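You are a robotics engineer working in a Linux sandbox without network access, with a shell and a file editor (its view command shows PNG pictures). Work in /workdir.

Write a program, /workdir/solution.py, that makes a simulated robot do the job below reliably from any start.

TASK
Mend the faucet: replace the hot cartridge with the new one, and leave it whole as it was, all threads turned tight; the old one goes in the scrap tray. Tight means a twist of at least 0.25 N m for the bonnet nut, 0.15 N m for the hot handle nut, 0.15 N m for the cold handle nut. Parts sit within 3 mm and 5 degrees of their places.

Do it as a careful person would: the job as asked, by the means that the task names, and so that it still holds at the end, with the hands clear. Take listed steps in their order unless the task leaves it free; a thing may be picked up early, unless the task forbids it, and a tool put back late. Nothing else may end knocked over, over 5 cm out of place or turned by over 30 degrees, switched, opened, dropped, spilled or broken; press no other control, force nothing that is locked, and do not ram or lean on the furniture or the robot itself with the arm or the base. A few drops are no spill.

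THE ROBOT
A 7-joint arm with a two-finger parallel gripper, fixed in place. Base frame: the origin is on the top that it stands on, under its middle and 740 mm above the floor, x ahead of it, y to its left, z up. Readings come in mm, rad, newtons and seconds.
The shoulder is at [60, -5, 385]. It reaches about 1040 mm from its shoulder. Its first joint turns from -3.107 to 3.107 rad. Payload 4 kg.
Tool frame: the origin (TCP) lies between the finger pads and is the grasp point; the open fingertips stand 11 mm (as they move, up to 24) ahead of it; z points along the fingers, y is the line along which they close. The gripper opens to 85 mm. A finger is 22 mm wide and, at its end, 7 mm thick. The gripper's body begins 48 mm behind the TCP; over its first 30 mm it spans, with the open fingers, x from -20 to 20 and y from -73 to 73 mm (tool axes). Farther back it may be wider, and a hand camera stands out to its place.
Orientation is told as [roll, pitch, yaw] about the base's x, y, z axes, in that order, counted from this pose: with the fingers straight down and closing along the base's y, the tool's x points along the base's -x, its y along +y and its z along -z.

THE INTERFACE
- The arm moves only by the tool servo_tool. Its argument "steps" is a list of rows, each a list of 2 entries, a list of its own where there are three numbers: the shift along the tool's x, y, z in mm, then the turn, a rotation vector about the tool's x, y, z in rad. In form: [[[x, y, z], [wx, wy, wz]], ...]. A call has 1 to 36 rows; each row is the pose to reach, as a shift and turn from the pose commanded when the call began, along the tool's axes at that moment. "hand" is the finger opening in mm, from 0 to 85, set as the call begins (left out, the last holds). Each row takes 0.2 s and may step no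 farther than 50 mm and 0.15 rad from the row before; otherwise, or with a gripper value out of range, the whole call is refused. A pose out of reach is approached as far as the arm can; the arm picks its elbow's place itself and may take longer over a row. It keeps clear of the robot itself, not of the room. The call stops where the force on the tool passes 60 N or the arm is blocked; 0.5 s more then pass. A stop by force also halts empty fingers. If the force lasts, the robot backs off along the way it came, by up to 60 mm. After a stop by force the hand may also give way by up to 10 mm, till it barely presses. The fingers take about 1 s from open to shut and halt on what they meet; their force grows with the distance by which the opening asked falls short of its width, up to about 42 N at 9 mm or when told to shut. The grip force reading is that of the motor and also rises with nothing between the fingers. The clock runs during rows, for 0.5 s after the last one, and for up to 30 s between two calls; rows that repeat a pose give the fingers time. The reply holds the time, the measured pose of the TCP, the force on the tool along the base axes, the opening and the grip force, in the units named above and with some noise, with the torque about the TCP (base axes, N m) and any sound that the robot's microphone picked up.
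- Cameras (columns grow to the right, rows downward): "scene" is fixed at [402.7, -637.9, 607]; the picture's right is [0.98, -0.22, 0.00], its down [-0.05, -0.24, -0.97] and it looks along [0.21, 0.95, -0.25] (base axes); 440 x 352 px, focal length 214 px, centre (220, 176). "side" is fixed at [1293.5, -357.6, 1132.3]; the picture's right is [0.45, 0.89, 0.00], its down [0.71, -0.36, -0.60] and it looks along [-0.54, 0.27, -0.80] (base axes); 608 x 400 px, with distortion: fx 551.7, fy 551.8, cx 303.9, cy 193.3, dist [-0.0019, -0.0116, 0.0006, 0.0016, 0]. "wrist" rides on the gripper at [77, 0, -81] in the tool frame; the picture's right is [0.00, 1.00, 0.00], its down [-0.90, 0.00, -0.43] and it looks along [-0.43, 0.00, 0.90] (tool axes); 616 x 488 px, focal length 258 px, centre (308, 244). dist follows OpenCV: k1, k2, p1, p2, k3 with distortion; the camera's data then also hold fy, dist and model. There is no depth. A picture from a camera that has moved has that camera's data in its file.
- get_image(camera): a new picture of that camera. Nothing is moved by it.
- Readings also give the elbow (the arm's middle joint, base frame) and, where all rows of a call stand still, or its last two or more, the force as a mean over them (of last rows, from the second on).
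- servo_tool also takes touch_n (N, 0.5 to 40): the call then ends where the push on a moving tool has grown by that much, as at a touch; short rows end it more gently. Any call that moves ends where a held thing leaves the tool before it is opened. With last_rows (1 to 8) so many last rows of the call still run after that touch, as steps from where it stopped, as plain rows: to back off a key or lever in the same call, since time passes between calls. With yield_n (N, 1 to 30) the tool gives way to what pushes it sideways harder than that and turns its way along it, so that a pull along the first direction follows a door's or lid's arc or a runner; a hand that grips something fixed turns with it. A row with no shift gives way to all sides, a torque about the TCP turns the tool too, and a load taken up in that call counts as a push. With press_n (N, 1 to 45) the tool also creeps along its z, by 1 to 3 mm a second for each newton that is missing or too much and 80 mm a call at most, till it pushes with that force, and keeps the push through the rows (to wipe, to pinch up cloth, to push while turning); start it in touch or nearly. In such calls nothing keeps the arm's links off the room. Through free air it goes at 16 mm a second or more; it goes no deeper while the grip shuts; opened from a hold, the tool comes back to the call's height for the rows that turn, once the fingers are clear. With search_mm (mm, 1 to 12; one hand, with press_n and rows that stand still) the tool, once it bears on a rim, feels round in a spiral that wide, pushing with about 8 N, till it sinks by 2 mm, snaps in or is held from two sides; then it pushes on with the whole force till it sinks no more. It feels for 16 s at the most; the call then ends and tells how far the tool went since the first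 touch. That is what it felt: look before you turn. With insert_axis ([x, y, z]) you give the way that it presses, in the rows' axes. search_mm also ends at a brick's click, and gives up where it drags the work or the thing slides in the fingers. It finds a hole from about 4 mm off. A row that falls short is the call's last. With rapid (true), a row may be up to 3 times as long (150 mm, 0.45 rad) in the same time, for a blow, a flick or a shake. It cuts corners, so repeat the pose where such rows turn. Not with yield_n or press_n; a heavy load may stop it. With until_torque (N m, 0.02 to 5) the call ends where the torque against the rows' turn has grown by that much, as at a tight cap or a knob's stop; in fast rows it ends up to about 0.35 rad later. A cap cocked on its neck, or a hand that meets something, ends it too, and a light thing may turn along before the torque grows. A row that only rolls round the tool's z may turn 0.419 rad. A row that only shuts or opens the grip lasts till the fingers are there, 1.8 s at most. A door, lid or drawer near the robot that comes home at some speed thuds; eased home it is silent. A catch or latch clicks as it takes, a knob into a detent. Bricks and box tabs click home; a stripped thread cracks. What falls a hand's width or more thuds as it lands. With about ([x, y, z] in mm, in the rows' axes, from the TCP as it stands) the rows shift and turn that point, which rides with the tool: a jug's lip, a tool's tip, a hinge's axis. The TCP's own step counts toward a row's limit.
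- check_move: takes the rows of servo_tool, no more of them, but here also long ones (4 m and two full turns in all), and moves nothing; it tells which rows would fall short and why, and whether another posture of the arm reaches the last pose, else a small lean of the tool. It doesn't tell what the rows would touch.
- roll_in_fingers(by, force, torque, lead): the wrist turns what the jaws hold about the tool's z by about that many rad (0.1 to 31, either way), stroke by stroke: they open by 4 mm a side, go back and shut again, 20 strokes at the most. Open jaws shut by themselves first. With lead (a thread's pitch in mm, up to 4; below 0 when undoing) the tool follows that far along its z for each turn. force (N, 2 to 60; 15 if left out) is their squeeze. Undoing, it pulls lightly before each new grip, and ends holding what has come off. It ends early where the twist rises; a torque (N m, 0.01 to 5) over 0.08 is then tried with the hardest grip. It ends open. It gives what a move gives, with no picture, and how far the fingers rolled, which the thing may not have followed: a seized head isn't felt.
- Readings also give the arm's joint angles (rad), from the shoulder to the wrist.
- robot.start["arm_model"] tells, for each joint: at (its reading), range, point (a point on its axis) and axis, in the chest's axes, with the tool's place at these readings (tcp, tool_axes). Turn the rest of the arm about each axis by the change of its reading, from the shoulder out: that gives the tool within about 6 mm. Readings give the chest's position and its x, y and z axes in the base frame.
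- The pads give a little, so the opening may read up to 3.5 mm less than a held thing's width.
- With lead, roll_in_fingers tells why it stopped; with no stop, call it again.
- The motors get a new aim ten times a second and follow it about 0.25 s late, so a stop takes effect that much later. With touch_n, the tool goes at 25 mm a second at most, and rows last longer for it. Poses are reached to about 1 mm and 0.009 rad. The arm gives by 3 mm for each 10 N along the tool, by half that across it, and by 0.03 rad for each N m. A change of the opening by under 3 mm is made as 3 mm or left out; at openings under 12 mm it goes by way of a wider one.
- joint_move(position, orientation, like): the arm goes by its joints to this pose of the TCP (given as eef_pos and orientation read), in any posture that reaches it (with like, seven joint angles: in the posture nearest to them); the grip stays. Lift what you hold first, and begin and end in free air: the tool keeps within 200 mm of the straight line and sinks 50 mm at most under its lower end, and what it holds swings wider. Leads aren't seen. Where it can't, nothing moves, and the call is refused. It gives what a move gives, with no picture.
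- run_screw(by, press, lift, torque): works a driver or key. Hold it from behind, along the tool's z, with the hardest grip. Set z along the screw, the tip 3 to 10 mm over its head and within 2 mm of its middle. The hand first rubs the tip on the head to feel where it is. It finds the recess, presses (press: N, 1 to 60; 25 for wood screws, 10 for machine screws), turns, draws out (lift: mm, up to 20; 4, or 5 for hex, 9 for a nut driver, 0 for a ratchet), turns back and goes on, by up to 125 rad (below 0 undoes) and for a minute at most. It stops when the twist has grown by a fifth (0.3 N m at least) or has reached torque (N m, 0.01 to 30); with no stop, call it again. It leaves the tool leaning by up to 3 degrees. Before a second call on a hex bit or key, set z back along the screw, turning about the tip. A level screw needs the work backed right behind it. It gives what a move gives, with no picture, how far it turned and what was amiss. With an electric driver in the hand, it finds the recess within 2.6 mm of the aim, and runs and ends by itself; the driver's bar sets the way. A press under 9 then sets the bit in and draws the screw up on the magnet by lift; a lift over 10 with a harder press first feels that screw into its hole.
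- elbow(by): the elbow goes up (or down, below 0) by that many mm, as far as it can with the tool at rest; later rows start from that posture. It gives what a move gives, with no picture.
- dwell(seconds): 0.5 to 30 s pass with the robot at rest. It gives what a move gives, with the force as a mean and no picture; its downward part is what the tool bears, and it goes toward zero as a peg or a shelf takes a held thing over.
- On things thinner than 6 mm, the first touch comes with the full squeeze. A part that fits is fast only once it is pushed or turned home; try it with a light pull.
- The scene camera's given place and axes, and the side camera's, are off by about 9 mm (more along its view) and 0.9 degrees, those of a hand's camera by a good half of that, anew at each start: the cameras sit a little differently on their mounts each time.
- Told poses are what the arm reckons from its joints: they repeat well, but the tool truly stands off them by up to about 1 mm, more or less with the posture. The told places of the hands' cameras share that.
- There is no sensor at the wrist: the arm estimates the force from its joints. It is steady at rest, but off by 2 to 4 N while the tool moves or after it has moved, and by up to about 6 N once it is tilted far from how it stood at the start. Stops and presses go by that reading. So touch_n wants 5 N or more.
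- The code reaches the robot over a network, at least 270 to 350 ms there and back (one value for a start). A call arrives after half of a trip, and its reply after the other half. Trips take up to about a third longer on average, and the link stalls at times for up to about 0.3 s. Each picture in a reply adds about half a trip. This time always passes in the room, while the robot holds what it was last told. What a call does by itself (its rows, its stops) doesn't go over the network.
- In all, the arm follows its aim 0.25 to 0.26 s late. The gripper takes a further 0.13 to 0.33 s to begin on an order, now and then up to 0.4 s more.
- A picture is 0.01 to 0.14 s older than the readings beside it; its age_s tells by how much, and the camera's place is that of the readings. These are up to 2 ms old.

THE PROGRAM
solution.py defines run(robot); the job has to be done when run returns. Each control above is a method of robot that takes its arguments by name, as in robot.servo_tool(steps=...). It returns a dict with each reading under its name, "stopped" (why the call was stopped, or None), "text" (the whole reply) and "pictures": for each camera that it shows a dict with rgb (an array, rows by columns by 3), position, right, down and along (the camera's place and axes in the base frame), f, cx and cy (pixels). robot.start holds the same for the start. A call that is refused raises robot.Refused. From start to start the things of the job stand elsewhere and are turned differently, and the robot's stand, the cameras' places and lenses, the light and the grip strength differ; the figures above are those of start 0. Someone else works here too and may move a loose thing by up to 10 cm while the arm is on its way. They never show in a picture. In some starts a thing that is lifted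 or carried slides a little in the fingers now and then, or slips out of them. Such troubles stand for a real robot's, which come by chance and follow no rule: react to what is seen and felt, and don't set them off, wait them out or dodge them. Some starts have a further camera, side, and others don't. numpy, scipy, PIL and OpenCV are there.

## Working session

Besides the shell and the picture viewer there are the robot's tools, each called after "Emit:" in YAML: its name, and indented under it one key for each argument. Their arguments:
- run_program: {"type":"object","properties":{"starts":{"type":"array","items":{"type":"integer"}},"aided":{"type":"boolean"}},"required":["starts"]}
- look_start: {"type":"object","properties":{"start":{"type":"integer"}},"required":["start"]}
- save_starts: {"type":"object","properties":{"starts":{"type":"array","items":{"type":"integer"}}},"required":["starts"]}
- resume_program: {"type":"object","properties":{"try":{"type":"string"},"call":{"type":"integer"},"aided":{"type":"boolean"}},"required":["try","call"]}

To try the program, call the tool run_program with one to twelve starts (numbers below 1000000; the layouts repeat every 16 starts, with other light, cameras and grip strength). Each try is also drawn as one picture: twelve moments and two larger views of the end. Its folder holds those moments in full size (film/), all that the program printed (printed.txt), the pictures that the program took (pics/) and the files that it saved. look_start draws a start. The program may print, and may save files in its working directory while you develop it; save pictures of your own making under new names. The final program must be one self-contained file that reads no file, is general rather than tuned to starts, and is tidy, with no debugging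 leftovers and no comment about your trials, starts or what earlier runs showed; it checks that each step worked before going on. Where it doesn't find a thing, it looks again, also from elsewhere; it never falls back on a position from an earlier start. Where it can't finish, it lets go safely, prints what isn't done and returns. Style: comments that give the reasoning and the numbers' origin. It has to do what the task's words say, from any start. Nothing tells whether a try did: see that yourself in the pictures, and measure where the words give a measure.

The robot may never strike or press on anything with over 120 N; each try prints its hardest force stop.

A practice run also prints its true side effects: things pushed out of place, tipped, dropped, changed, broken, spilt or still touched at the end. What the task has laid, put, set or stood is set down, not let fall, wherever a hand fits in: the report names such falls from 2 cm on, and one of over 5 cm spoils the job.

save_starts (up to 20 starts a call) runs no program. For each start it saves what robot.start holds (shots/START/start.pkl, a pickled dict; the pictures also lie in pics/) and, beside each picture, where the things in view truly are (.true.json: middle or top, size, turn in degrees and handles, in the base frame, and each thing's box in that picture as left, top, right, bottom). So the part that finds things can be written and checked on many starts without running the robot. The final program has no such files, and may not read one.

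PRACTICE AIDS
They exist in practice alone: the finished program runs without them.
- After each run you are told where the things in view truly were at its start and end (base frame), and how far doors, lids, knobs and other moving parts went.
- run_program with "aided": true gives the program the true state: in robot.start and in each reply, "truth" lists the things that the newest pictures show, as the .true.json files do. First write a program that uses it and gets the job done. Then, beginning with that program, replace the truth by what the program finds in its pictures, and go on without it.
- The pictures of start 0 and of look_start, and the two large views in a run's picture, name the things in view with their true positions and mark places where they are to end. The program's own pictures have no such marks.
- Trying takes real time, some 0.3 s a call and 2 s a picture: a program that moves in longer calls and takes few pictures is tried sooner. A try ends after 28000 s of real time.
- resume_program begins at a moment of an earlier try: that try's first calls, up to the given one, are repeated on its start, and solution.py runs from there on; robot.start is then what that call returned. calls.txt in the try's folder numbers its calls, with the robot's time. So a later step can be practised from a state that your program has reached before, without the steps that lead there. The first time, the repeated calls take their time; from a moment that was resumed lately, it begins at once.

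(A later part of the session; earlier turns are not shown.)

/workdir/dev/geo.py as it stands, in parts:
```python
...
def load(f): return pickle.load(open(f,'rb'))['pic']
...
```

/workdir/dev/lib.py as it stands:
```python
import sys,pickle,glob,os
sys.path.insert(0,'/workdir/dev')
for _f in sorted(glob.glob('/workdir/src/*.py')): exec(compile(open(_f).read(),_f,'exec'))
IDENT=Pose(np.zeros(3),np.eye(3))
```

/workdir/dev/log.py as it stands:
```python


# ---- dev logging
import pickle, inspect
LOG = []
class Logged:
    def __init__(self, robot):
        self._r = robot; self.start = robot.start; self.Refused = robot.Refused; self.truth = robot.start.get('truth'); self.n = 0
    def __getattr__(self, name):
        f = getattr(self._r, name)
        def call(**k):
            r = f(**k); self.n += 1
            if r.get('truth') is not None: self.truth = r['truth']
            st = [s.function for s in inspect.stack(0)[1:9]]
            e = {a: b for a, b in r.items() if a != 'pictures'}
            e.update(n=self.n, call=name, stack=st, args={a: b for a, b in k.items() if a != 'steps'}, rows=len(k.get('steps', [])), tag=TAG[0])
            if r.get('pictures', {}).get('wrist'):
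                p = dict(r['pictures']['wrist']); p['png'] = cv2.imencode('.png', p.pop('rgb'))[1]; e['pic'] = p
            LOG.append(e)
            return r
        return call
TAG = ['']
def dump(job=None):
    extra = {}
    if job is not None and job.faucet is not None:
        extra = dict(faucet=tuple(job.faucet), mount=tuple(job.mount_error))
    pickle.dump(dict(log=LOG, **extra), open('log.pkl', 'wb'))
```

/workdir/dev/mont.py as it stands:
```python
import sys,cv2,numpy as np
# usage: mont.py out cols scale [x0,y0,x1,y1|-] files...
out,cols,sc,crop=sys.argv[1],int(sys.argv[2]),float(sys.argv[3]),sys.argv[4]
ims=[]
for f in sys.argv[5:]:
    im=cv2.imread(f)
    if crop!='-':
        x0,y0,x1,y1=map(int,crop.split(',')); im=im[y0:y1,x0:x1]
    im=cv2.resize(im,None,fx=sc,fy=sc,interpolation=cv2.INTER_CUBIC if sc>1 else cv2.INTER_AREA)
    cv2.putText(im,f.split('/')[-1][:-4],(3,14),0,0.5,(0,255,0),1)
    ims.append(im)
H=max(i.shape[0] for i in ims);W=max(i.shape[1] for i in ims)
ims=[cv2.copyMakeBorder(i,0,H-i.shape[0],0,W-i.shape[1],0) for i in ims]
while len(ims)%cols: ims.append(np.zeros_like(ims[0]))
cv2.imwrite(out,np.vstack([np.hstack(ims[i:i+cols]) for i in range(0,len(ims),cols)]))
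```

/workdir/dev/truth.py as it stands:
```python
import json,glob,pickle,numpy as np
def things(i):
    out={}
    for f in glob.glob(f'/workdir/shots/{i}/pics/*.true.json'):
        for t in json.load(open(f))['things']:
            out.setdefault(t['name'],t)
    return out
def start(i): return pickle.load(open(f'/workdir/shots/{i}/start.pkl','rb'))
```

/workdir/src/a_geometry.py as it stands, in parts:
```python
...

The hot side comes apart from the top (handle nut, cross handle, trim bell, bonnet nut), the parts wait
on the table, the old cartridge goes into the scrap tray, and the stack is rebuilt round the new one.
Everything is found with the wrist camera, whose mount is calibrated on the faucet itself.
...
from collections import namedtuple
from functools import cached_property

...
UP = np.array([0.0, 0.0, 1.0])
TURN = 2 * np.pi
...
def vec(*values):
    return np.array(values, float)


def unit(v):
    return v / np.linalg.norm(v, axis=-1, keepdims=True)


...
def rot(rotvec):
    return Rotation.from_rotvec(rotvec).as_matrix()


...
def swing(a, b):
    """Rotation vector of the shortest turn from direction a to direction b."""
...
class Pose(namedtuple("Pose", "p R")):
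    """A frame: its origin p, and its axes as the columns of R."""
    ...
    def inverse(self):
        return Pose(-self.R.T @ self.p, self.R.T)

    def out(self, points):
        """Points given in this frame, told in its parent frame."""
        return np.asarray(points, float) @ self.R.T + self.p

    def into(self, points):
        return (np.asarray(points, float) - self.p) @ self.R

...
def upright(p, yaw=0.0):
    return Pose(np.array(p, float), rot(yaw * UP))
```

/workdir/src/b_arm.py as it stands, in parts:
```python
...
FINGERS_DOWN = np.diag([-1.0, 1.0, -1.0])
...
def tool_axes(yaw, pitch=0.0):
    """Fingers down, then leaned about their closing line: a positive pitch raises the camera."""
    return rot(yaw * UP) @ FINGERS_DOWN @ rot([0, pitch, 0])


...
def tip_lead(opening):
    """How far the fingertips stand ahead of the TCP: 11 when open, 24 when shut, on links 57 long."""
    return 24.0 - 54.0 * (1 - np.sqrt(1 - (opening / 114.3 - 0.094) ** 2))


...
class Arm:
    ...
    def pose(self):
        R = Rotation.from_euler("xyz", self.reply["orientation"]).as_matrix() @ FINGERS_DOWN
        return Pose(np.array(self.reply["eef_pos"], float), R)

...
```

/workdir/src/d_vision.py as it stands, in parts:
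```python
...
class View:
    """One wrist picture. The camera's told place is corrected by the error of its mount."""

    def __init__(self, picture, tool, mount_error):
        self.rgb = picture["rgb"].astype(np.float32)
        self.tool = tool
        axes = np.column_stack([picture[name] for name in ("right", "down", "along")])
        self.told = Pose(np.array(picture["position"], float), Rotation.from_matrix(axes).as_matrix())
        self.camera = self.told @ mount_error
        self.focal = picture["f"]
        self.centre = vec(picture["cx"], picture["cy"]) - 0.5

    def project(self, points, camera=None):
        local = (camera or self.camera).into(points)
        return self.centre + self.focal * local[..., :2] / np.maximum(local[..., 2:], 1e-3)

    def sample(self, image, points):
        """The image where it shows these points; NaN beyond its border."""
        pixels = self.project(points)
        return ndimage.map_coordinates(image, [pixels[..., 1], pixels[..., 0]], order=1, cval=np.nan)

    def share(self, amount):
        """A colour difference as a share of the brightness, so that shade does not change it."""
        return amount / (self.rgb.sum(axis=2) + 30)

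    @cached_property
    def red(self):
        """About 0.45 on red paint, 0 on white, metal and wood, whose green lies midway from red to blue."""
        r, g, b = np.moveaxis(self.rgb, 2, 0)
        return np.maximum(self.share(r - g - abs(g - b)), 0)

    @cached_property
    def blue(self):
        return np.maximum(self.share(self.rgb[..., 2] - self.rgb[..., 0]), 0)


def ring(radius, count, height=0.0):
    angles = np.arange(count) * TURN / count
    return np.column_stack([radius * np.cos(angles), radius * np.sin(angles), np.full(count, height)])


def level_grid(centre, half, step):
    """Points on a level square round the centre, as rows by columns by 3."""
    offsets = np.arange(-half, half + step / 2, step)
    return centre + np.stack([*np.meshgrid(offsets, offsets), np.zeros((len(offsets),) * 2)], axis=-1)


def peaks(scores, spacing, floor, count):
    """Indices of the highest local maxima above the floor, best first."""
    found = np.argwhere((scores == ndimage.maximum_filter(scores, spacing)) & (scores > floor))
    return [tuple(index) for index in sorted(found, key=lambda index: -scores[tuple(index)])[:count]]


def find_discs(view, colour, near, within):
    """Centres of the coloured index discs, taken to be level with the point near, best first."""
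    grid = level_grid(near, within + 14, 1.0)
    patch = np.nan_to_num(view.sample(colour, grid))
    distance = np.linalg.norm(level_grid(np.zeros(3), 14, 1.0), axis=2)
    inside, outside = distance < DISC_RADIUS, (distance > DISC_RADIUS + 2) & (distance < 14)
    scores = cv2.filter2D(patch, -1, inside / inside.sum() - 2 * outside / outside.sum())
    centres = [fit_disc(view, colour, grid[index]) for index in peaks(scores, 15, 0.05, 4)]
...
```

```bash
cd /workdir && python - <<'EOF'
import pickle,glob
L=pickle.load(open('runs/016_start4/log.pkl','rb'))['log']
for e in L:
    if 'eef_pos' in e: print(e['n'],e['eef_pos'],e['joint angles'],e['elbow'],e['contact_force'])
print(L[-1]['text'])
for f in sorted(glob.glob('runs/016*/log.pkl')):
    L=pickle.load(open(f,'rb'))['log']; print(f,min([e['elbow'] for e in L if 'elbow' in e]))
print(grep:=[l for l in open('runs/015_start10/printed.txt')][:10])
print(L[1].keys())
from sys import path; path.insert(0,'dev'); from truth import *
for j in start(0)['arm_model']['joints'] if 'joints' in start(0)['arm_model'] else [start(0)['arm_model']]: print(j)
EOF
python dev/mont.py /tmp/a.png 4 1 - shots/{0,1,4,7,9,10,11,13}/pics/*scene.png; python dev/mont.py /tmp/b.png 3 1 - shots/{0,4,7,9,10,11}/pics/*side.png
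```

```text
1 [411.6, 194.9, 395.6] [0.229, 0.103, -0.302, 1.817, 0.042, 1.004, 0.278] [102.1, 3.9, 804.0] [-2.4, -0.4, -1.1]
2 [410.8, 194.9, 399.6] [0.248, 0.077, -0.279, 1.84, 0.033, 0.976, -0.028] [91.1, 2.0, 804.0] [-1.6, -0.1, -1.3]
4 [410.9, 194.6, 400.0] [-0.04, 0.382, -0.555, 1.497, -0.03, 1.422, 2.019] [214.2, -11.9, 776.0] [-1.5, -1.7, 0.0]
6 [416.1, 197.4, 399.8] [0.471, 0.328, -0.082, 1.487, 0.059, 1.433, -0.377] [183.0, 56.9, 783.2] [-0.5, -0.6, -1.1]
7 [411.3, 194.9, 400.0] [0.82, 0.326, 0.222, 1.518, 0.145, 1.429, -2.128] [157.1, 95.9, 783.0] [-0.5, 0.2, 0.5]
9 [370.3, 169.9, 423.8] [0.78, -0.246, 0.206, 2.14, 0.134, 0.728, -0.223] [-8.0, -74.9, 792.8] [-2.2, -3.3, 0.5]
10 [366.7, 170.1, 425.2] [0.796, -0.272, 0.213, 2.166, 0.147, 0.7, -0.159] [-15.2, -84.1, 790.1] [-1.5, -2.2, 3.2]
12 [407.0, 25.3, 418.0] [0.579, -0.274, 0.368, 2.166, 0.25, 0.733, -0.267] [-31.0, -65.9, 790.0] [-0.7, -2.0, 1.3]
time: 34.5
eef_pos: [407.0, 25.3, 418.0]
orientation: [0.009, 0.515, -3.065]
contact_force: [-0.7, -2.0, 1.3]
wrist_torque: [0.3, -0.07, 0.24]
opening: 85.3
grasp_force: 0.1
joint angles: [0.579, -0.274, 0.368, 2.166, 0.25, 0.733, -0.267]
elbow: [-31.0, -65.9, 790.0]
joints allow a turn about the tool's z of: [3.142, -4.538]
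the upper arm leant on something, up to 57 N
chest position: [-0.1, -0.1, 384.8]
chest axes: [[1.0, -0.0001, 0.0], [0.0001, 1.0, -0.0002], [0.0, 0.0002, 1.0]]
hardest press of base, trunk or arm so far: 53 N
stops so far: 1
stopped in row 8: the arm was blocked (upper arm on something outside); the commanded pose is now the measured one
runs/016_start1/log.pkl [27.0, 0.1, 804.2]
runs/016_start11/log.pkl [41.0, -21.0, 805.0]
runs/016_start13/log.pkl [27.0, -129.2, 784.1]
runs/016_start15/log.pkl [-47.2, 26.0, 790.9]
runs/016_start3/log.pkl [-43.0, 26.1, 791.9]
runs/016_start4/log.pkl [-31.0, -65.9, 790.0]
runs/016_start5/log.pkl [-109.9, -1.9, 769.9]
runs/016_start6/log.pkl [-110.1, 64.9, 764.2]
runs/016_start8/log.pkl [-38.1, -121.3, 776.0]
runs/016_start9/log.pkl [3.2, -5.0, 802.1]
['map0 elbow [-133.0, 80.1, 750.0] j [-0.419, -0.518, -0.15, 2.456, -0.176, 0.909, 0.305] roll -0.0\n', 'map1 elbow [74.0, -10.1, 805.0] j [-0.284, 0.042, -0.262, 2.103, 0.017, 0.698, -0.012] roll 0.0\n', 'map2 elbow [242.0, -36.2, 761.8] j [-0.164, 0.461, -0.218, 1.539, 0.14, 0.859, -0.11] roll -0.0\n', 'cal0 elbow [101.1, -16.0, 803.0] j [-0.251, 0.106, -0.22, 2.356, 0.037, 0.681, -0.038] roll -0.0\n', 'cal1 elbow [192.0, 8.0, 784.1] j [0.101, 0.316, 0.187, 2.478, -0.166, 0.36, -1.908] roll -2.1\n', 'cal2 elbow [197.8, -35.0, 781.0] j [-0.211, 0.349, -0.209, 2.471, 0.225, 0.339, -0.941] roll -0.7\n', 'cal3 elbow [199.1, -87.9, 772.0] j [-0.522, 0.41, -0.611, 2.463, 0.627, 0.408, 0.026] roll 0.7\n', 'cal4 elbow [199.9, -163.0, 746.8] j [-0.819, 0.548, -1.033, 2.452, 0.929, 0.59, 1.077] roll 2.1\n', 'cal5 elbow [126.9, -94.0, 789.1] j [-0.881, 0.29, -0.995, 2.375, 0.415, 0.648, 0.52] roll 1.0\n', "0 ['0.1/6', '0.1/7', '0.2/5', '0.2/3', '0.2/3']\n"]
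dict_keys(['stopped', 'text', 'time', 'eef_pos', 'orientation', 'contact_force', 'wrist_torque', 'opening', 'grasp_force', 'joint angles', 'elbow', "joints allow a turn about the tool's z of", 'chest position', 'chest axes', 'truth', 'n', 'call', 'stack', 'args', 'rows', 'tag'])
{'at': [-0.04765, 0.51156, 0.61837, 1.4481, -0.30037, 1.27549, -2.44992], 'range': [[-3.05433, 3.05433], [-2.19911, 2.19911], [-3.05433, 3.05433], [0.03491, 2.53073], [-3.05433, 3.05433], [-2.04204, 2.04204], [-3.05433, 3.05433]], 'point': [[60.0, 0.0, -128.3], [59.7, -5.4, 0.0], [162.3, -16.6, 183.5], [268.7, -16.5, 365.1], [425.7, -138.9, 303.0], [503.9, -203.5, 272.4], [504.2, -203.6, 104.9]], 'axis': [[0.0, 0.0, 1.0], [0.0477, 0.9989, 0.0], [-0.489, 0.0233, -0.872], [0.5437, 0.7898, -0.2838], [-0.7368, 0.6112, 0.2892], [0.6383, 0.7698, -0.0006], [-0.0011, 0.0017, 1.0]], 'slides': [False, False, False, False, False, False, False], 'tcp': [504.3, -203.9, -37.1], 'tool_axes': [[-1.0, 0.0005, -0.0011], [0.0005, 1.0, -0.0017], [0.0011, -0.0017, -1.0]]}
```

View /tmp/a.png

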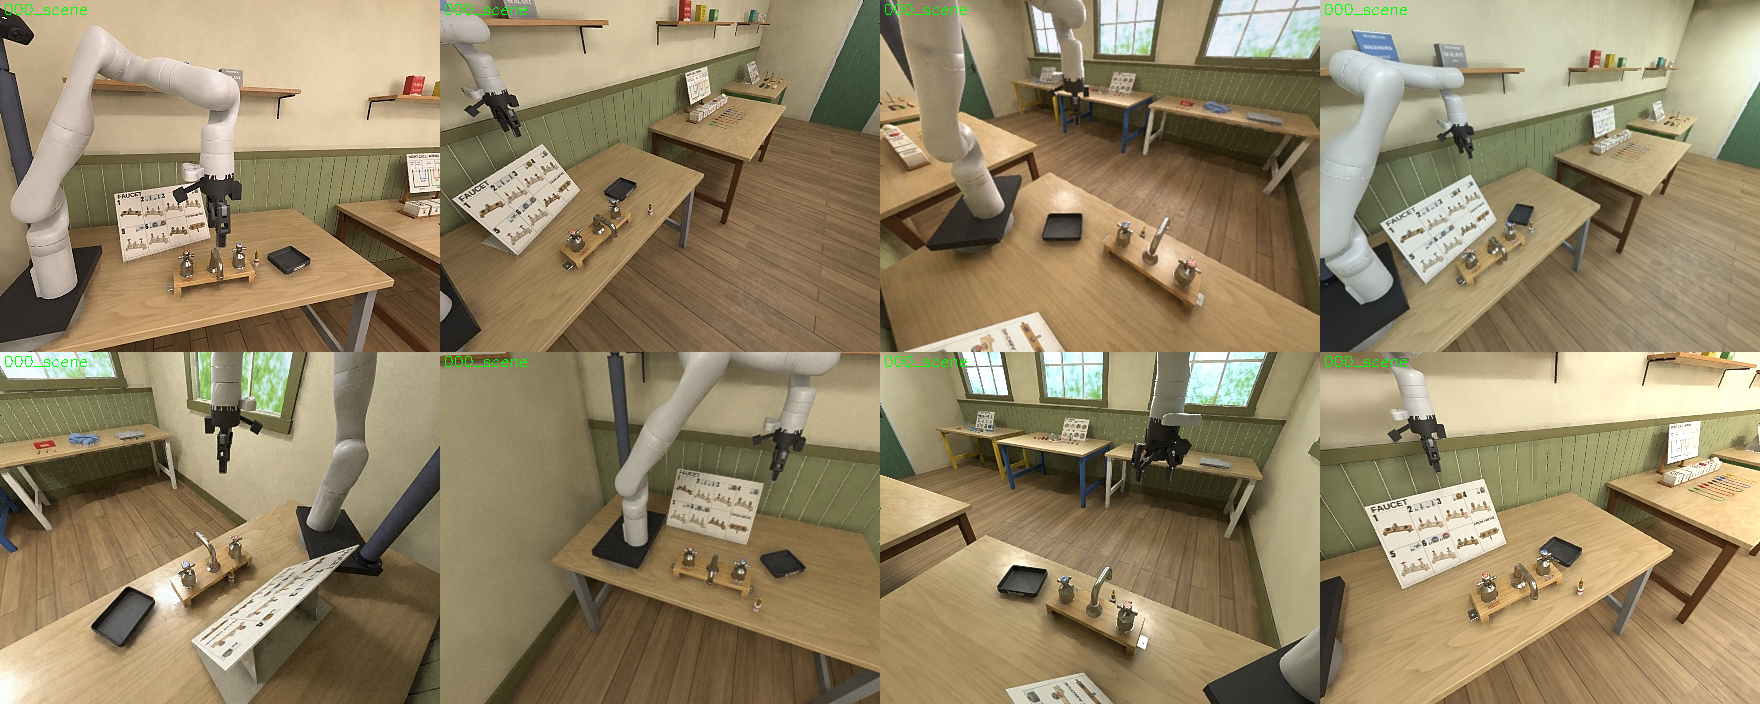

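```bash
cd /workdir
cat >> dev/lib.py <<'EOF'
def load(run):
    d=pickle.load(open(f'/workdir/runs/{run}/log.pkl','rb')); last=None; out=[]
    M=Pose(*d['mount']) if 'mount' in d else IDENT
    for e in d['log']:
        if 'eef_pos' in e: last=e
        if 'pic' in e and last is not None:
            e['last']=last; out.append(e)
    return (Pose(*d['faucet']) if 'faucet' in d else None),M,out
def tool_of(e): return Pose(np.array(e['eef_pos'],float),Rotation.from_euler('xyz',e['orientation']).as_matrix()@FINGERS_DOWN)
def view_of(e,M):
    p=dict(e['pic']); p['rgb']=cv2.imdecode(p['png'],1); return View(p,tool_of(e['last']),e['last']['opening'],M)
def bgr(v): return np.ascontiguousarray(v.rgb[...,::-1]).astype(np.uint8)
def draw(im,v,pts,c=(0,255,0),r=1,k=1):
    for u in v.project(np.reshape(pts,(-1,3))):
        if np.isfinite(u).all() and abs(u).max()<3000: cv2.circle(im,tuple(int(x*16) for x in (u+.5)*k-.5),int(r*16),c,-1,cv2.LINE_AA,4)
def sheet(ims,cols,out='/tmp/a.png',sc=1):
    ims=[cv2.resize(i,None,fx=sc,fy=sc,interpolation=cv2.INTER_AREA if sc<1 else cv2.INTER_CUBIC) for i in ims]
    while len(ims)%cols: ims.append(np.zeros_like(ims[0]))
    cv2.imwrite(out,np.vstack([np.hstack(ims[i:i+cols]) for i in range(0,len(ims),cols)]))
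EOF
python - <<'EOF'
s=open('/workdir/src/d_vision.py').read()
s=s.replace("def __init__(self, picture, tool, mount_error):","def __init__(self, picture, tool, opening, mount_error):").replace("        self.tool = tool\n","        self.tool, self.opening = tool, opening\n")
open('/workdir/src/d_vision.py','w').write(s)
EOF
cat > /tmp/q.py <<'EOF'
exec(open('dev/lib.py').read())
ims=[]
for s,ks in ((6,(2,3)),(9,(2,3)),(11,(3,4))):
    F,M,E=load(f'016_start{s}')
    for k in ks:
        v=view_of(E[k],M); im=bgr(v); print(s,k,v.camera.p.round())
        for z,c in ((100,(0,255,0)),):
            for x in range(-100,201,50): draw(im,v,[[x,y,z] for y in range(-200,401,50)],c if x else (0,0,255),1.5)
            draw(im,v,[[x,0,z] for x in range(-100,201,10)],(0,0,255),1)
        ims.append(im)
sheet(ims,3)
EOF
python /tmp/q.py
```

```text
6 2 [516.  46. 433.]
6 3 [315.  50. 433.]
9 2 [522. 279. 438.]
9 3 [385. 131. 437.]
11 3 [444. 432. 437.]
11 4 [300. 293. 437.]
```

View /tmp/a.png

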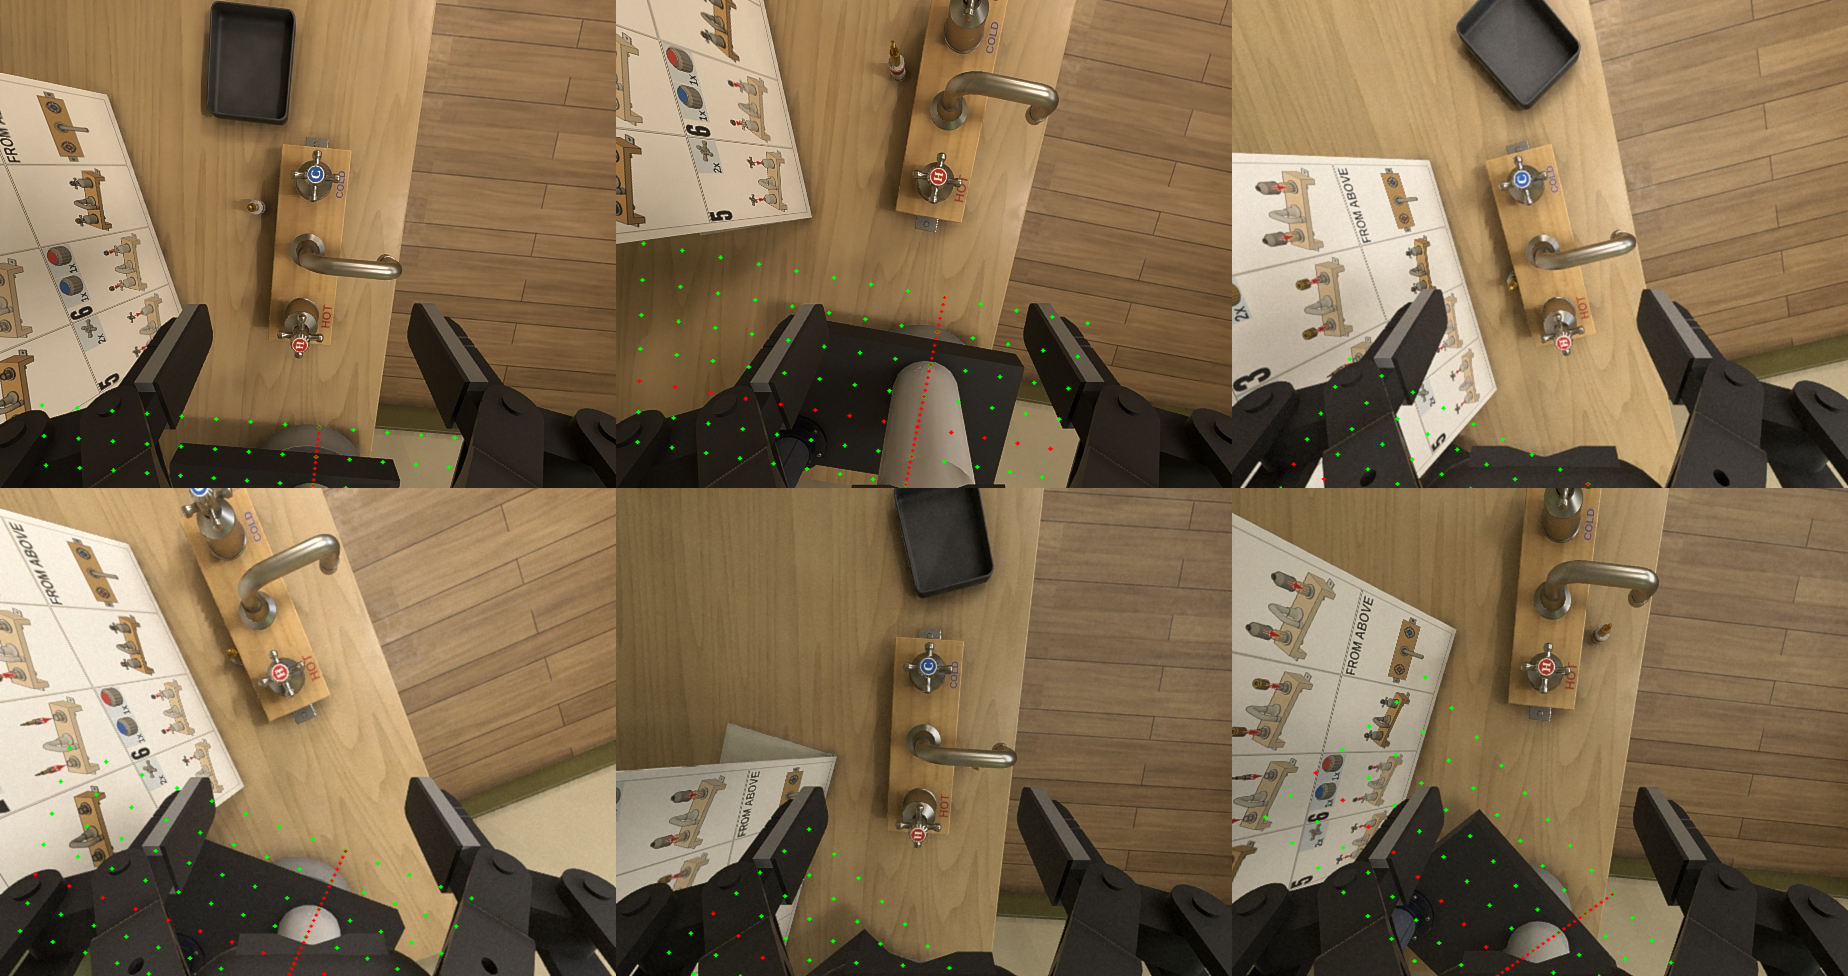

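```bash
cd /workdir && cat > src/c_world.py <<'EOF'


# ------------------------------------------------------------------------------------------ things

# The faucet's frame stands on the table under the hot valve; x points to the cold one, y away from
# the spout. The sizes of the faucet, its parts, the tray and the leaflet are measured on the things.
VALVE_SPACING = 202.0
DISC_HEIGHT = 142.0
DISC_RADIUS = 8.2
HOT_DISC, COLD_DISC = vec(0, 0, DISC_HEIGHT), vec(VALVE_SPACING, 0, DISC_HEIGHT)
STEM_TOP = 135.0
TRAY_HALF, TRAY_FLOOR, TRAY_RIM = vec(75, 60), 4.0, 28.0
LEAFLET_HALF, LEAFLET_TOP, LEAFLET_DEPTH = 210.0, vec(0, 134, 265), 200.0


@dataclass(frozen=True, eq=False)
class Part:
    """A part of the hot valve. Its frame is at the middle of its foot."""
    name: str
    seat: float         # height of the foot in the whole faucet
    steps: tuple        # (radius, top) of the cylinders that enclose it, from the foot up
    width: float        # between the pads
    tips: float         # how far above the foot the fingertips end
    opening: float      # of the fingers on their way to it
    grips: int = 24     # ways of gripping, evenly round the axis
    lead: float = 0.0   # pitch of the thread
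    tight: float = 0.0  # the task's twist for it, N m

    @property
    def height(self):
        return self.steps[-1][1]

    def solids(self, place):
        feet = [0.0] + [top for _, top in self.steps]
        return [post(place, 0, 0, radius, foot, top) for foot, (radius, top) in zip(feet, self.steps)]

    def hold(self, pitch=0.0, aside=0.0, higher=0.0):
        """The part's pose in the tool frame: pads on either side of its axis, the tool leaning by pitch."""
        # The handle is gripped between its spokes, which centre it against the pads' edges.
        R = tool_axes(np.pi / 4 if self.grips == 4 else 0, pitch)
        tip = vec(0, 0, self.tips + higher + PAD_HALF * abs(np.sin(pitch)))
        return Pose(tip - R @ [aside, 0, tip_lead(self.width)], R).inverse()


NUT = Part("handle nut", 128, ((12.5, 14),), 25, 2.5, 50, lead=0.8, tight=0.15)
HANDLE = Part("cross handle", 114, ((30, 14),), 31, 2.8, 70, grips=4)
BELL = Part("trim bell", 55, ((24, 45), (14, 55)), 48, 23, 72)
BONNET = Part("bonnet nut", 64, ((19.5, 29),), 38.5, 14, 62, lead=1.5, tight=0.25)
OLD = Part("old cartridge", 56, ((11, 35), (6.4, 58), (4, 79)), 12.8, 38, 36)
NEW = replace(OLD, name="new cartridge")
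COVERS = (NUT, HANDLE, BELL, BONNET)


class Solid(namedtuple("Solid", "pose half radius height")):
    """A prism that stands on its pose. Its base is a rectangle of these half sides, grown by the radius."""

    def distance(self, points):
        local = self.pose.into(points)
        beside = abs(local[..., :2]) - self.half
        flat = np.linalg.norm(np.maximum(beside, 0), axis=-1) + np.minimum(beside.max(axis=-1), 0) - self.radius
        tall = abs(local[..., 2] - self.height / 2) - self.height / 2
        return np.hypot(np.maximum(flat, 0), np.maximum(tall, 0)) + np.minimum(np.maximum(flat, tall), 0)


def post(frame, x, y, radius, foot, top):
    return Solid(frame @ upright([x, y, foot]), np.zeros(2), radius, top - foot)


def block(frame, xs, ys, zs):
    corner = upright([np.mean(xs), np.mean(ys), zs[0]])
    return Solid(frame @ corner, vec(xs[1] - xs[0], ys[1] - ys[0]) / 2, 0.0, zs[1] - zs[0])


def fixed_solids(faucet):
    """The robot's stand and all of the faucet that stays in place."""
    middle = VALVE_SPACING / 2
    return [block(upright([0, 0, 0]), (-150, 165), (-150, 270), (0, 105)),
            block(faucet, (-48, 250), (-50, 50), (39, 53)),            # the deck's board,
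            block(faucet, (-48, -30), (-50, 50), (0, 40)),             # its legs,
            block(faucet, (232, 250), (-50, 50), (0, 40)),
            block(faucet, (-78, 280), (-20, 20), (0, 6)),              # and the tabs that bolt them down
            post(faucet, 0, 0, 26, 0, 55),                             # the hot valve's body
            post(faucet, 0, 0, 18, 55, 76),
            post(faucet, VALVE_SPACING, 0, 30, 0, DISC_HEIGHT),        # the cold valve
            post(faucet, middle, 0, 26, 0, 64),                        # the spout's foot, riser, run and outlet
            post(faucet, middle, 0, 14, 64, 150),
            Solid(faucet @ upright([middle, -50, 128]), vec(0, 47), 11, 34),
            post(faucet, middle, -97, 13, 94, 150)]


def tray_solids(tray):
    (x, y), wall = TRAY_HALF, 6
    sides = [((-x, -x + wall), (-y, y)), ((x - wall, x), (-y, y)), ((-x, x), (-y, -y + wall)), ((-x, x), (y - wall, y))]
    return [block(tray, xs, ys, (0, TRAY_RIM)) for xs, ys in sides]


def leaflet_solids(leaflet):
    """The leaning sheet, and the room behind it that its stand takes. The frame is on its lower edge."""
    span = (-LEAFLET_HALF, LEAFLET_HALF)
    sheet = leaflet @ Pose(np.zeros(3), rot(swing(UP, unit(LEAFLET_TOP))))
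    return [block(sheet, span, (0, 60), (-30, np.linalg.norm(LEAFLET_TOP))),
            block(leaflet, span, (60, LEAFLET_DEPTH), (0, 120))]


PAD_HALF = 11.0


def hand_boxes(opening):
    """Boxes (x, y and z ranges in the tool frame) round the fingers, the palm, the cameras and the wrist."""
    y, z = opening / 2, tip_lead(opening)
    finger = [((-PAD_HALF, PAD_HALF), (y, y + 8), (z - 30, z)),
              ((-14, 14), (y, y + 20), (z - 42, z - 30)),
              ((-20, 20), (y - 3, y + 32), (z - 70, z - 42)),
              ((-20, 20), (20, max(y + 32, 66)), (-95, -55))]
    return (finger + [(xs, (-ys[1], -ys[0]), zs) for xs, ys, zs in finger]
            + [((-38, 38), (-43, 43), (-130, -63)), ((60, 112), (-22, 22), (-118, -68)),
               ((-58, 89), (-48, 48), (-175, -122)), ((-48, 48), (-48, 48), (-330, -175))])


@lru_cache
def hand_points(opening):
    """Points on those boxes: 7 mm apart on the pads, and coarser with the distance from the TCP."""
    clouds = []
    for box in hand_boxes(opening):
        spacing = 7 + 0.12 * max(-box[2][1], 0)
        axes = [np.linspace(low, high, int((high - low) / spacing) + 2) for low, high in box]
        grid = np.stack(np.meshgrid(*axes), axis=-1)
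        surface = np.ones(grid.shape[:3], bool)
        surface[1:-1, 1:-1, 1:-1] = False
        clouds.append(grid[surface])
    return np.vstack(clouds)


def ring(radius, count, height=0.0):
    angles = np.arange(count) * TURN / count
    return np.column_stack([radius * np.cos(angles), radius * np.sin(angles), np.full(count, height)])


@lru_cache
def part_points(part):
    feet = [0.0] + [top for _, top in part.steps]
    return np.vstack([ring(radius, 12, z) for foot, (radius, top) in zip(feet, part.steps)
                      for z in np.linspace(foot, top, 3)])


def clearance(solids, poses, points):
    """The least distance to any solid of points that ride on these poses."""
    cloud = np.vstack([pose.out(points) for pose in poses])
    return min(solid.distance(cloud).min() for solid in solids)
EOF
sed -i 's/^from functools import cached_property/from dataclasses import dataclass, replace\nfrom functools import cached_property, lru_cache\nfrom itertools import product/' src/a_geometry.py
python - <<'EOF'
s=open('/workdir/src/d_vision.py').read()
a=s.index("def ring(");b=s.index("def level_grid")
s=s[:a]+s[b:]
s=s.replace('''    def sample(self, image, points):
        """The image where it shows these points; NaN beyond its border."""
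        pixels = self.project(points)
        return ndimage.map_coordinates(image, [pixels[..., 1], pixels[..., 0]], order=1, cval=np.nan)
''','''    def sample(self, image, points):
        """The image where it shows these points; NaN beyond its border."""
        pixels = self.project(points)
        return ndimage.map_coordinates(image, [pixels[..., 1], pixels[..., 0]], order=1, cval=np.nan)

    @cached_property
    def clear(self):
        """1 where the picture shows the room, NaN where the hand may hide it."""
        mask = np.ones(self.rgb.shape[:2], np.float32)
        for box in hand_boxes(self.opening)[:9]:
            corners = self.tool.out(list(product(*box)))
            pixels = self.project(corners[self.camera.into(corners)[:, 2] > 5])
            cv2.fillConvexPoly(mask, cv2.convexHull(pixels.round().astype(np.int32)), np.nan)
        return mask
''')
s=s.replace('''        return np.maximum(self.share(self.rgb[..., 2] - self.rgb[..., 0]), 0)
''','''        return np.maximum(self.share(self.rgb[..., 2] - self.rgb[..., 0]), 0)

    @cached_property
    def warmth(self):
        """Red over blue, scaled so that the wood, which fills most of a picture, has 1 under any cast."""
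        smooth = cv2.GaussianBlur(self.rgb, (0, 0), 0.7) + 12
        warmth = np.log(smooth[..., 0] / smooth[..., 2]) * self.clear
        return warmth / max(np.nanpercentile(warmth, 65), 0.2)

    @cached_property
    def light(self):
        """Brightness, scaled so that the wood has 1."""
        light = self.rgb.mean(axis=2)
        return light / np.median(light[self.warmth > 0.8])

    @cached_property
    def white(self):
        return ramp(self.warmth, 0.8, 0.55) * ramp(self.light, 0.65, 0.95)

    @cached_property
    def black(self):
        return ramp(self.warmth, 0.8, 0.55) * ramp(self.light, 0.95, 0.65)


def ramp(values, zero, one):
    return np.clip((values - zero) / (one - zero), 0, 1)
''')
s+='''

def spread(points, places):
    """The points of a thing at each of its possible places, given as rows of x, y and yaw."""
    x, y, yaw = places.T[:, :, None]
    cos, sin = np.cos(yaw), np.sin(yaw)
    return np.stack([x + cos * points[:, 0] - sin * points[:, 1], y + sin * points[:, 0] + cos * points[:, 1],
                     np.broadcast_to(points[:, 2], (len(places), len(points)))], axis=-1)


def climb(score, start, steps, rounds=4):
    """The best parameters near the start, on ever finer grids, and their score."""
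    offsets = np.array(list(product(*[np.linspace(-step, step, 5) if step else [0.0] for step in steps])))
    for scale in 0.5 ** np.arange(rounds):
        scores = score(start + offsets * scale)
        start = start + offsets[scores.argmax()] * scale
    return start, scores.max()


def fit_patch(views, colour, frame, border, xs, ys, yaws):
    """Finds a thing of one colour by its border: points on it, and the ways outward from them.

    The grids are in the frame. The score is the colour's mean step across the border in the picture
    that shows it best, so a border half out of sight scores a half at most.
    """
    def steps(places, width):
        sides = [frame.out(spread(border[0] + side * width * border[1], places)) for side in (-1, 1)]
        seen = [[view.sample(getattr(view, colour), points) for points in sides] for view in views]
        return np.array([np.nan_to_num(inner - outer).mean(axis=1) for inner, outer in seen])

    places, spacing = np.array(list(product(xs, ys, yaws))), [grid[1] - grid[0] for grid in (xs, ys, yaws)]
    start = places[np.concatenate([steps(part, spacing[0]).sum(axis=0) for part in np.array_split(places, 20)]).argmax()]
    best, _ = climb(lambda near: sum(steps(near, width).sum(axis=0) for width in (2, 5, 10)), start, spacing)
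    return frame @ upright([*best[:2], 0], best[2]), steps(best[None], 6).max()


def polygon_border(corners, count):
    """Points along the lines from corner to corner, and the ways to their right within the polygon's plane."""
    corners = np.array(corners, float)
    normal = unit(np.cross(corners[1] - corners[0], corners[2] - corners[1]))
    shares = np.linspace(0.08, 0.92, count)[:, None]
    lines = list(zip(corners, corners[1:]))
    return (np.vstack([a + shares * (b - a) for a, b in lines]),
            np.repeat([unit(np.cross(b - a, normal)) for a, b in lines], count, axis=0))


def find_tray(views, near, within):
    (x, y), z = TRAY_HALF - 2, TRAY_RIM - 6
    border = polygon_border([(x, y, z), (-x, y, z), (-x, -y, z), (x, -y, z), (x, y, z)], 6)
    grid = np.arange(-within, within + 1, 16.0)
    tray, score = fit_patch(views, "black", upright(near), border, grid, grid, np.arange(0, np.pi, np.pi / 12))
    return tray, score


def find_leaflet(views, faucet):
    """The leaflet leans behind the faucet and faces it; its lower edge and the foot of its sides are sought."""
    foot, rise = vec(LEAFLET_HALF, 0, 0), 0.5 * LEAFLET_TOP
    border = polygon_border([rise - foot, -foot, foot, rise + foot], 9)
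    leaflet, score = fit_patch(views, "white", faucet, border, np.arange(-400, 601, 16.0), np.arange(60, 420, 16.0),
                               np.arange(-0.6, 0.61, 0.08))
    return leaflet, score


def find_table_edge(views, faucet):
    """How far the table reaches in front of the faucet: the one line there that all pictures agree on."""
    xs, ys = np.arange(-200, 500, 5.0), np.arange(-75, -400, -1.0)
    grid = faucet.out(np.stack([*np.meshgrid(xs, ys), np.zeros((len(ys), len(xs)))], axis=-1))
    strips = np.array([view.sample(view.light * view.clear, grid) for view in views])
    slopes = np.nan_to_num(np.clip(strips[:, :-6] - strips[:, 6:], -0.15, 0.15)).sum(axis=(0, 2))
    return ys[3 + abs(slopes).argmax()]
'''
open('/workdir/src/d_vision.py','w').write(s)
EOF
cat > /tmp/q.py <<'EOF'
exec(open('dev/lib.py').read())
import time
from truth import things
ims=[]
for s in (1,3,5,6,8,9,11,13,15):
    F,M,E=load(f'016_start{s}'); n=len(E)-3-8-3; V=[view_of(e,M) for e in E[n:n+3]]
    t=time.time(); L,ls=find_leaflet(V,F); t1=time.time(); T,ts=find_tray(V,F.out([150,50,0]),450); t2=time.time()
    tt=things(s)['scrap tray inside']
    print(s,'leaf',L.out([0,96,0]).round(),np.degrees(L.yaw).round(),round(ls,2),'inF',F.into(L.p).round(),'tray err',(T.p-tt['top']).round()[:2],((np.degrees(T.yaw)-tt['yaw']+90)%180-90).round(),round(ts,2),'edge',find_table_edge(V,F),round(t1-t,1),round(t2-t1,1))
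    v=V[1]; im=bgr(v); im[np.isnan(v.clear)]//=2; im[np.isnan(v.clear),0]+=60
    foot=vec(210,0,0); draw(im,v,L.out(polygon_border([LEAFLET_TOP-foot,-foot,foot,LEAFLET_TOP+foot],30)[0]),(0,0,255),1.5)
    draw(im,v,T.out(polygon_border([(75,60,28),(-75,60,28),(-75,-60,28),(75,-60,28),(75,60,28)],10)[0]))
    ims.append(im)
sheet(ims,3,sc=.9)
EOF
python /tmp/q.py
```

```text
1 leaf [469. 242.   0.] 18.0 0.78 inF [ 50. 261.   0.] tray err [1. 4.] -0.0 0.76 edge -161.0 0.3 0.3
3 leaf [320. 405.   0.] 11.0 0.7 inF [-61. 271.   0.] tray err [-2. -3.] -0.0 0.73 edge -157.0 0.3 0.3
5 leaf [314. 357.   0.] 16.0 0.59 inF [ -8. 275.   0.] tray err [-1.  1.] 1.0 0.97 edge -158.0 0.3 0.3
6 leaf [427. 391.   0.] 20.0 0.59 inF [110. 260.   0.] tray err [-1.  2.] 0.0 0.96 edge -160.0 0.3 0.3
8 leaf [401. 318.   0.] 14.0 0.74 inF [ 26. 235.   0.] tray err [1. 2.] -0.0 0.8 edge -159.0 0.3 0.3
9 leaf [276. 391.   0.] 45.0 1.0 inF [ 73. 145.   0.] tray err [-3. -2.] 1.0 0.89 edge -160.0 0.3 0.3
11 leaf [ 33. 428.   0.] 31.0 0.56 inF [-146.  197.    0.] tray err [-1. -3.] -0.0 0.95 edge -160.0 0.3 0.3
13 leaf [458. 281.   0.] 6.0 0.63 inF [-31. 246.   0.] tray err [1. 3.] -0.0 0.98 edge -158.0 0.3 0.3
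15 leaf [416. 237.   0.] 8.0 0.96 inF [ 31. 152.   0.] tray err [1. 4.] 0.0 0.78 edge -159.0 0.3 0.4
```

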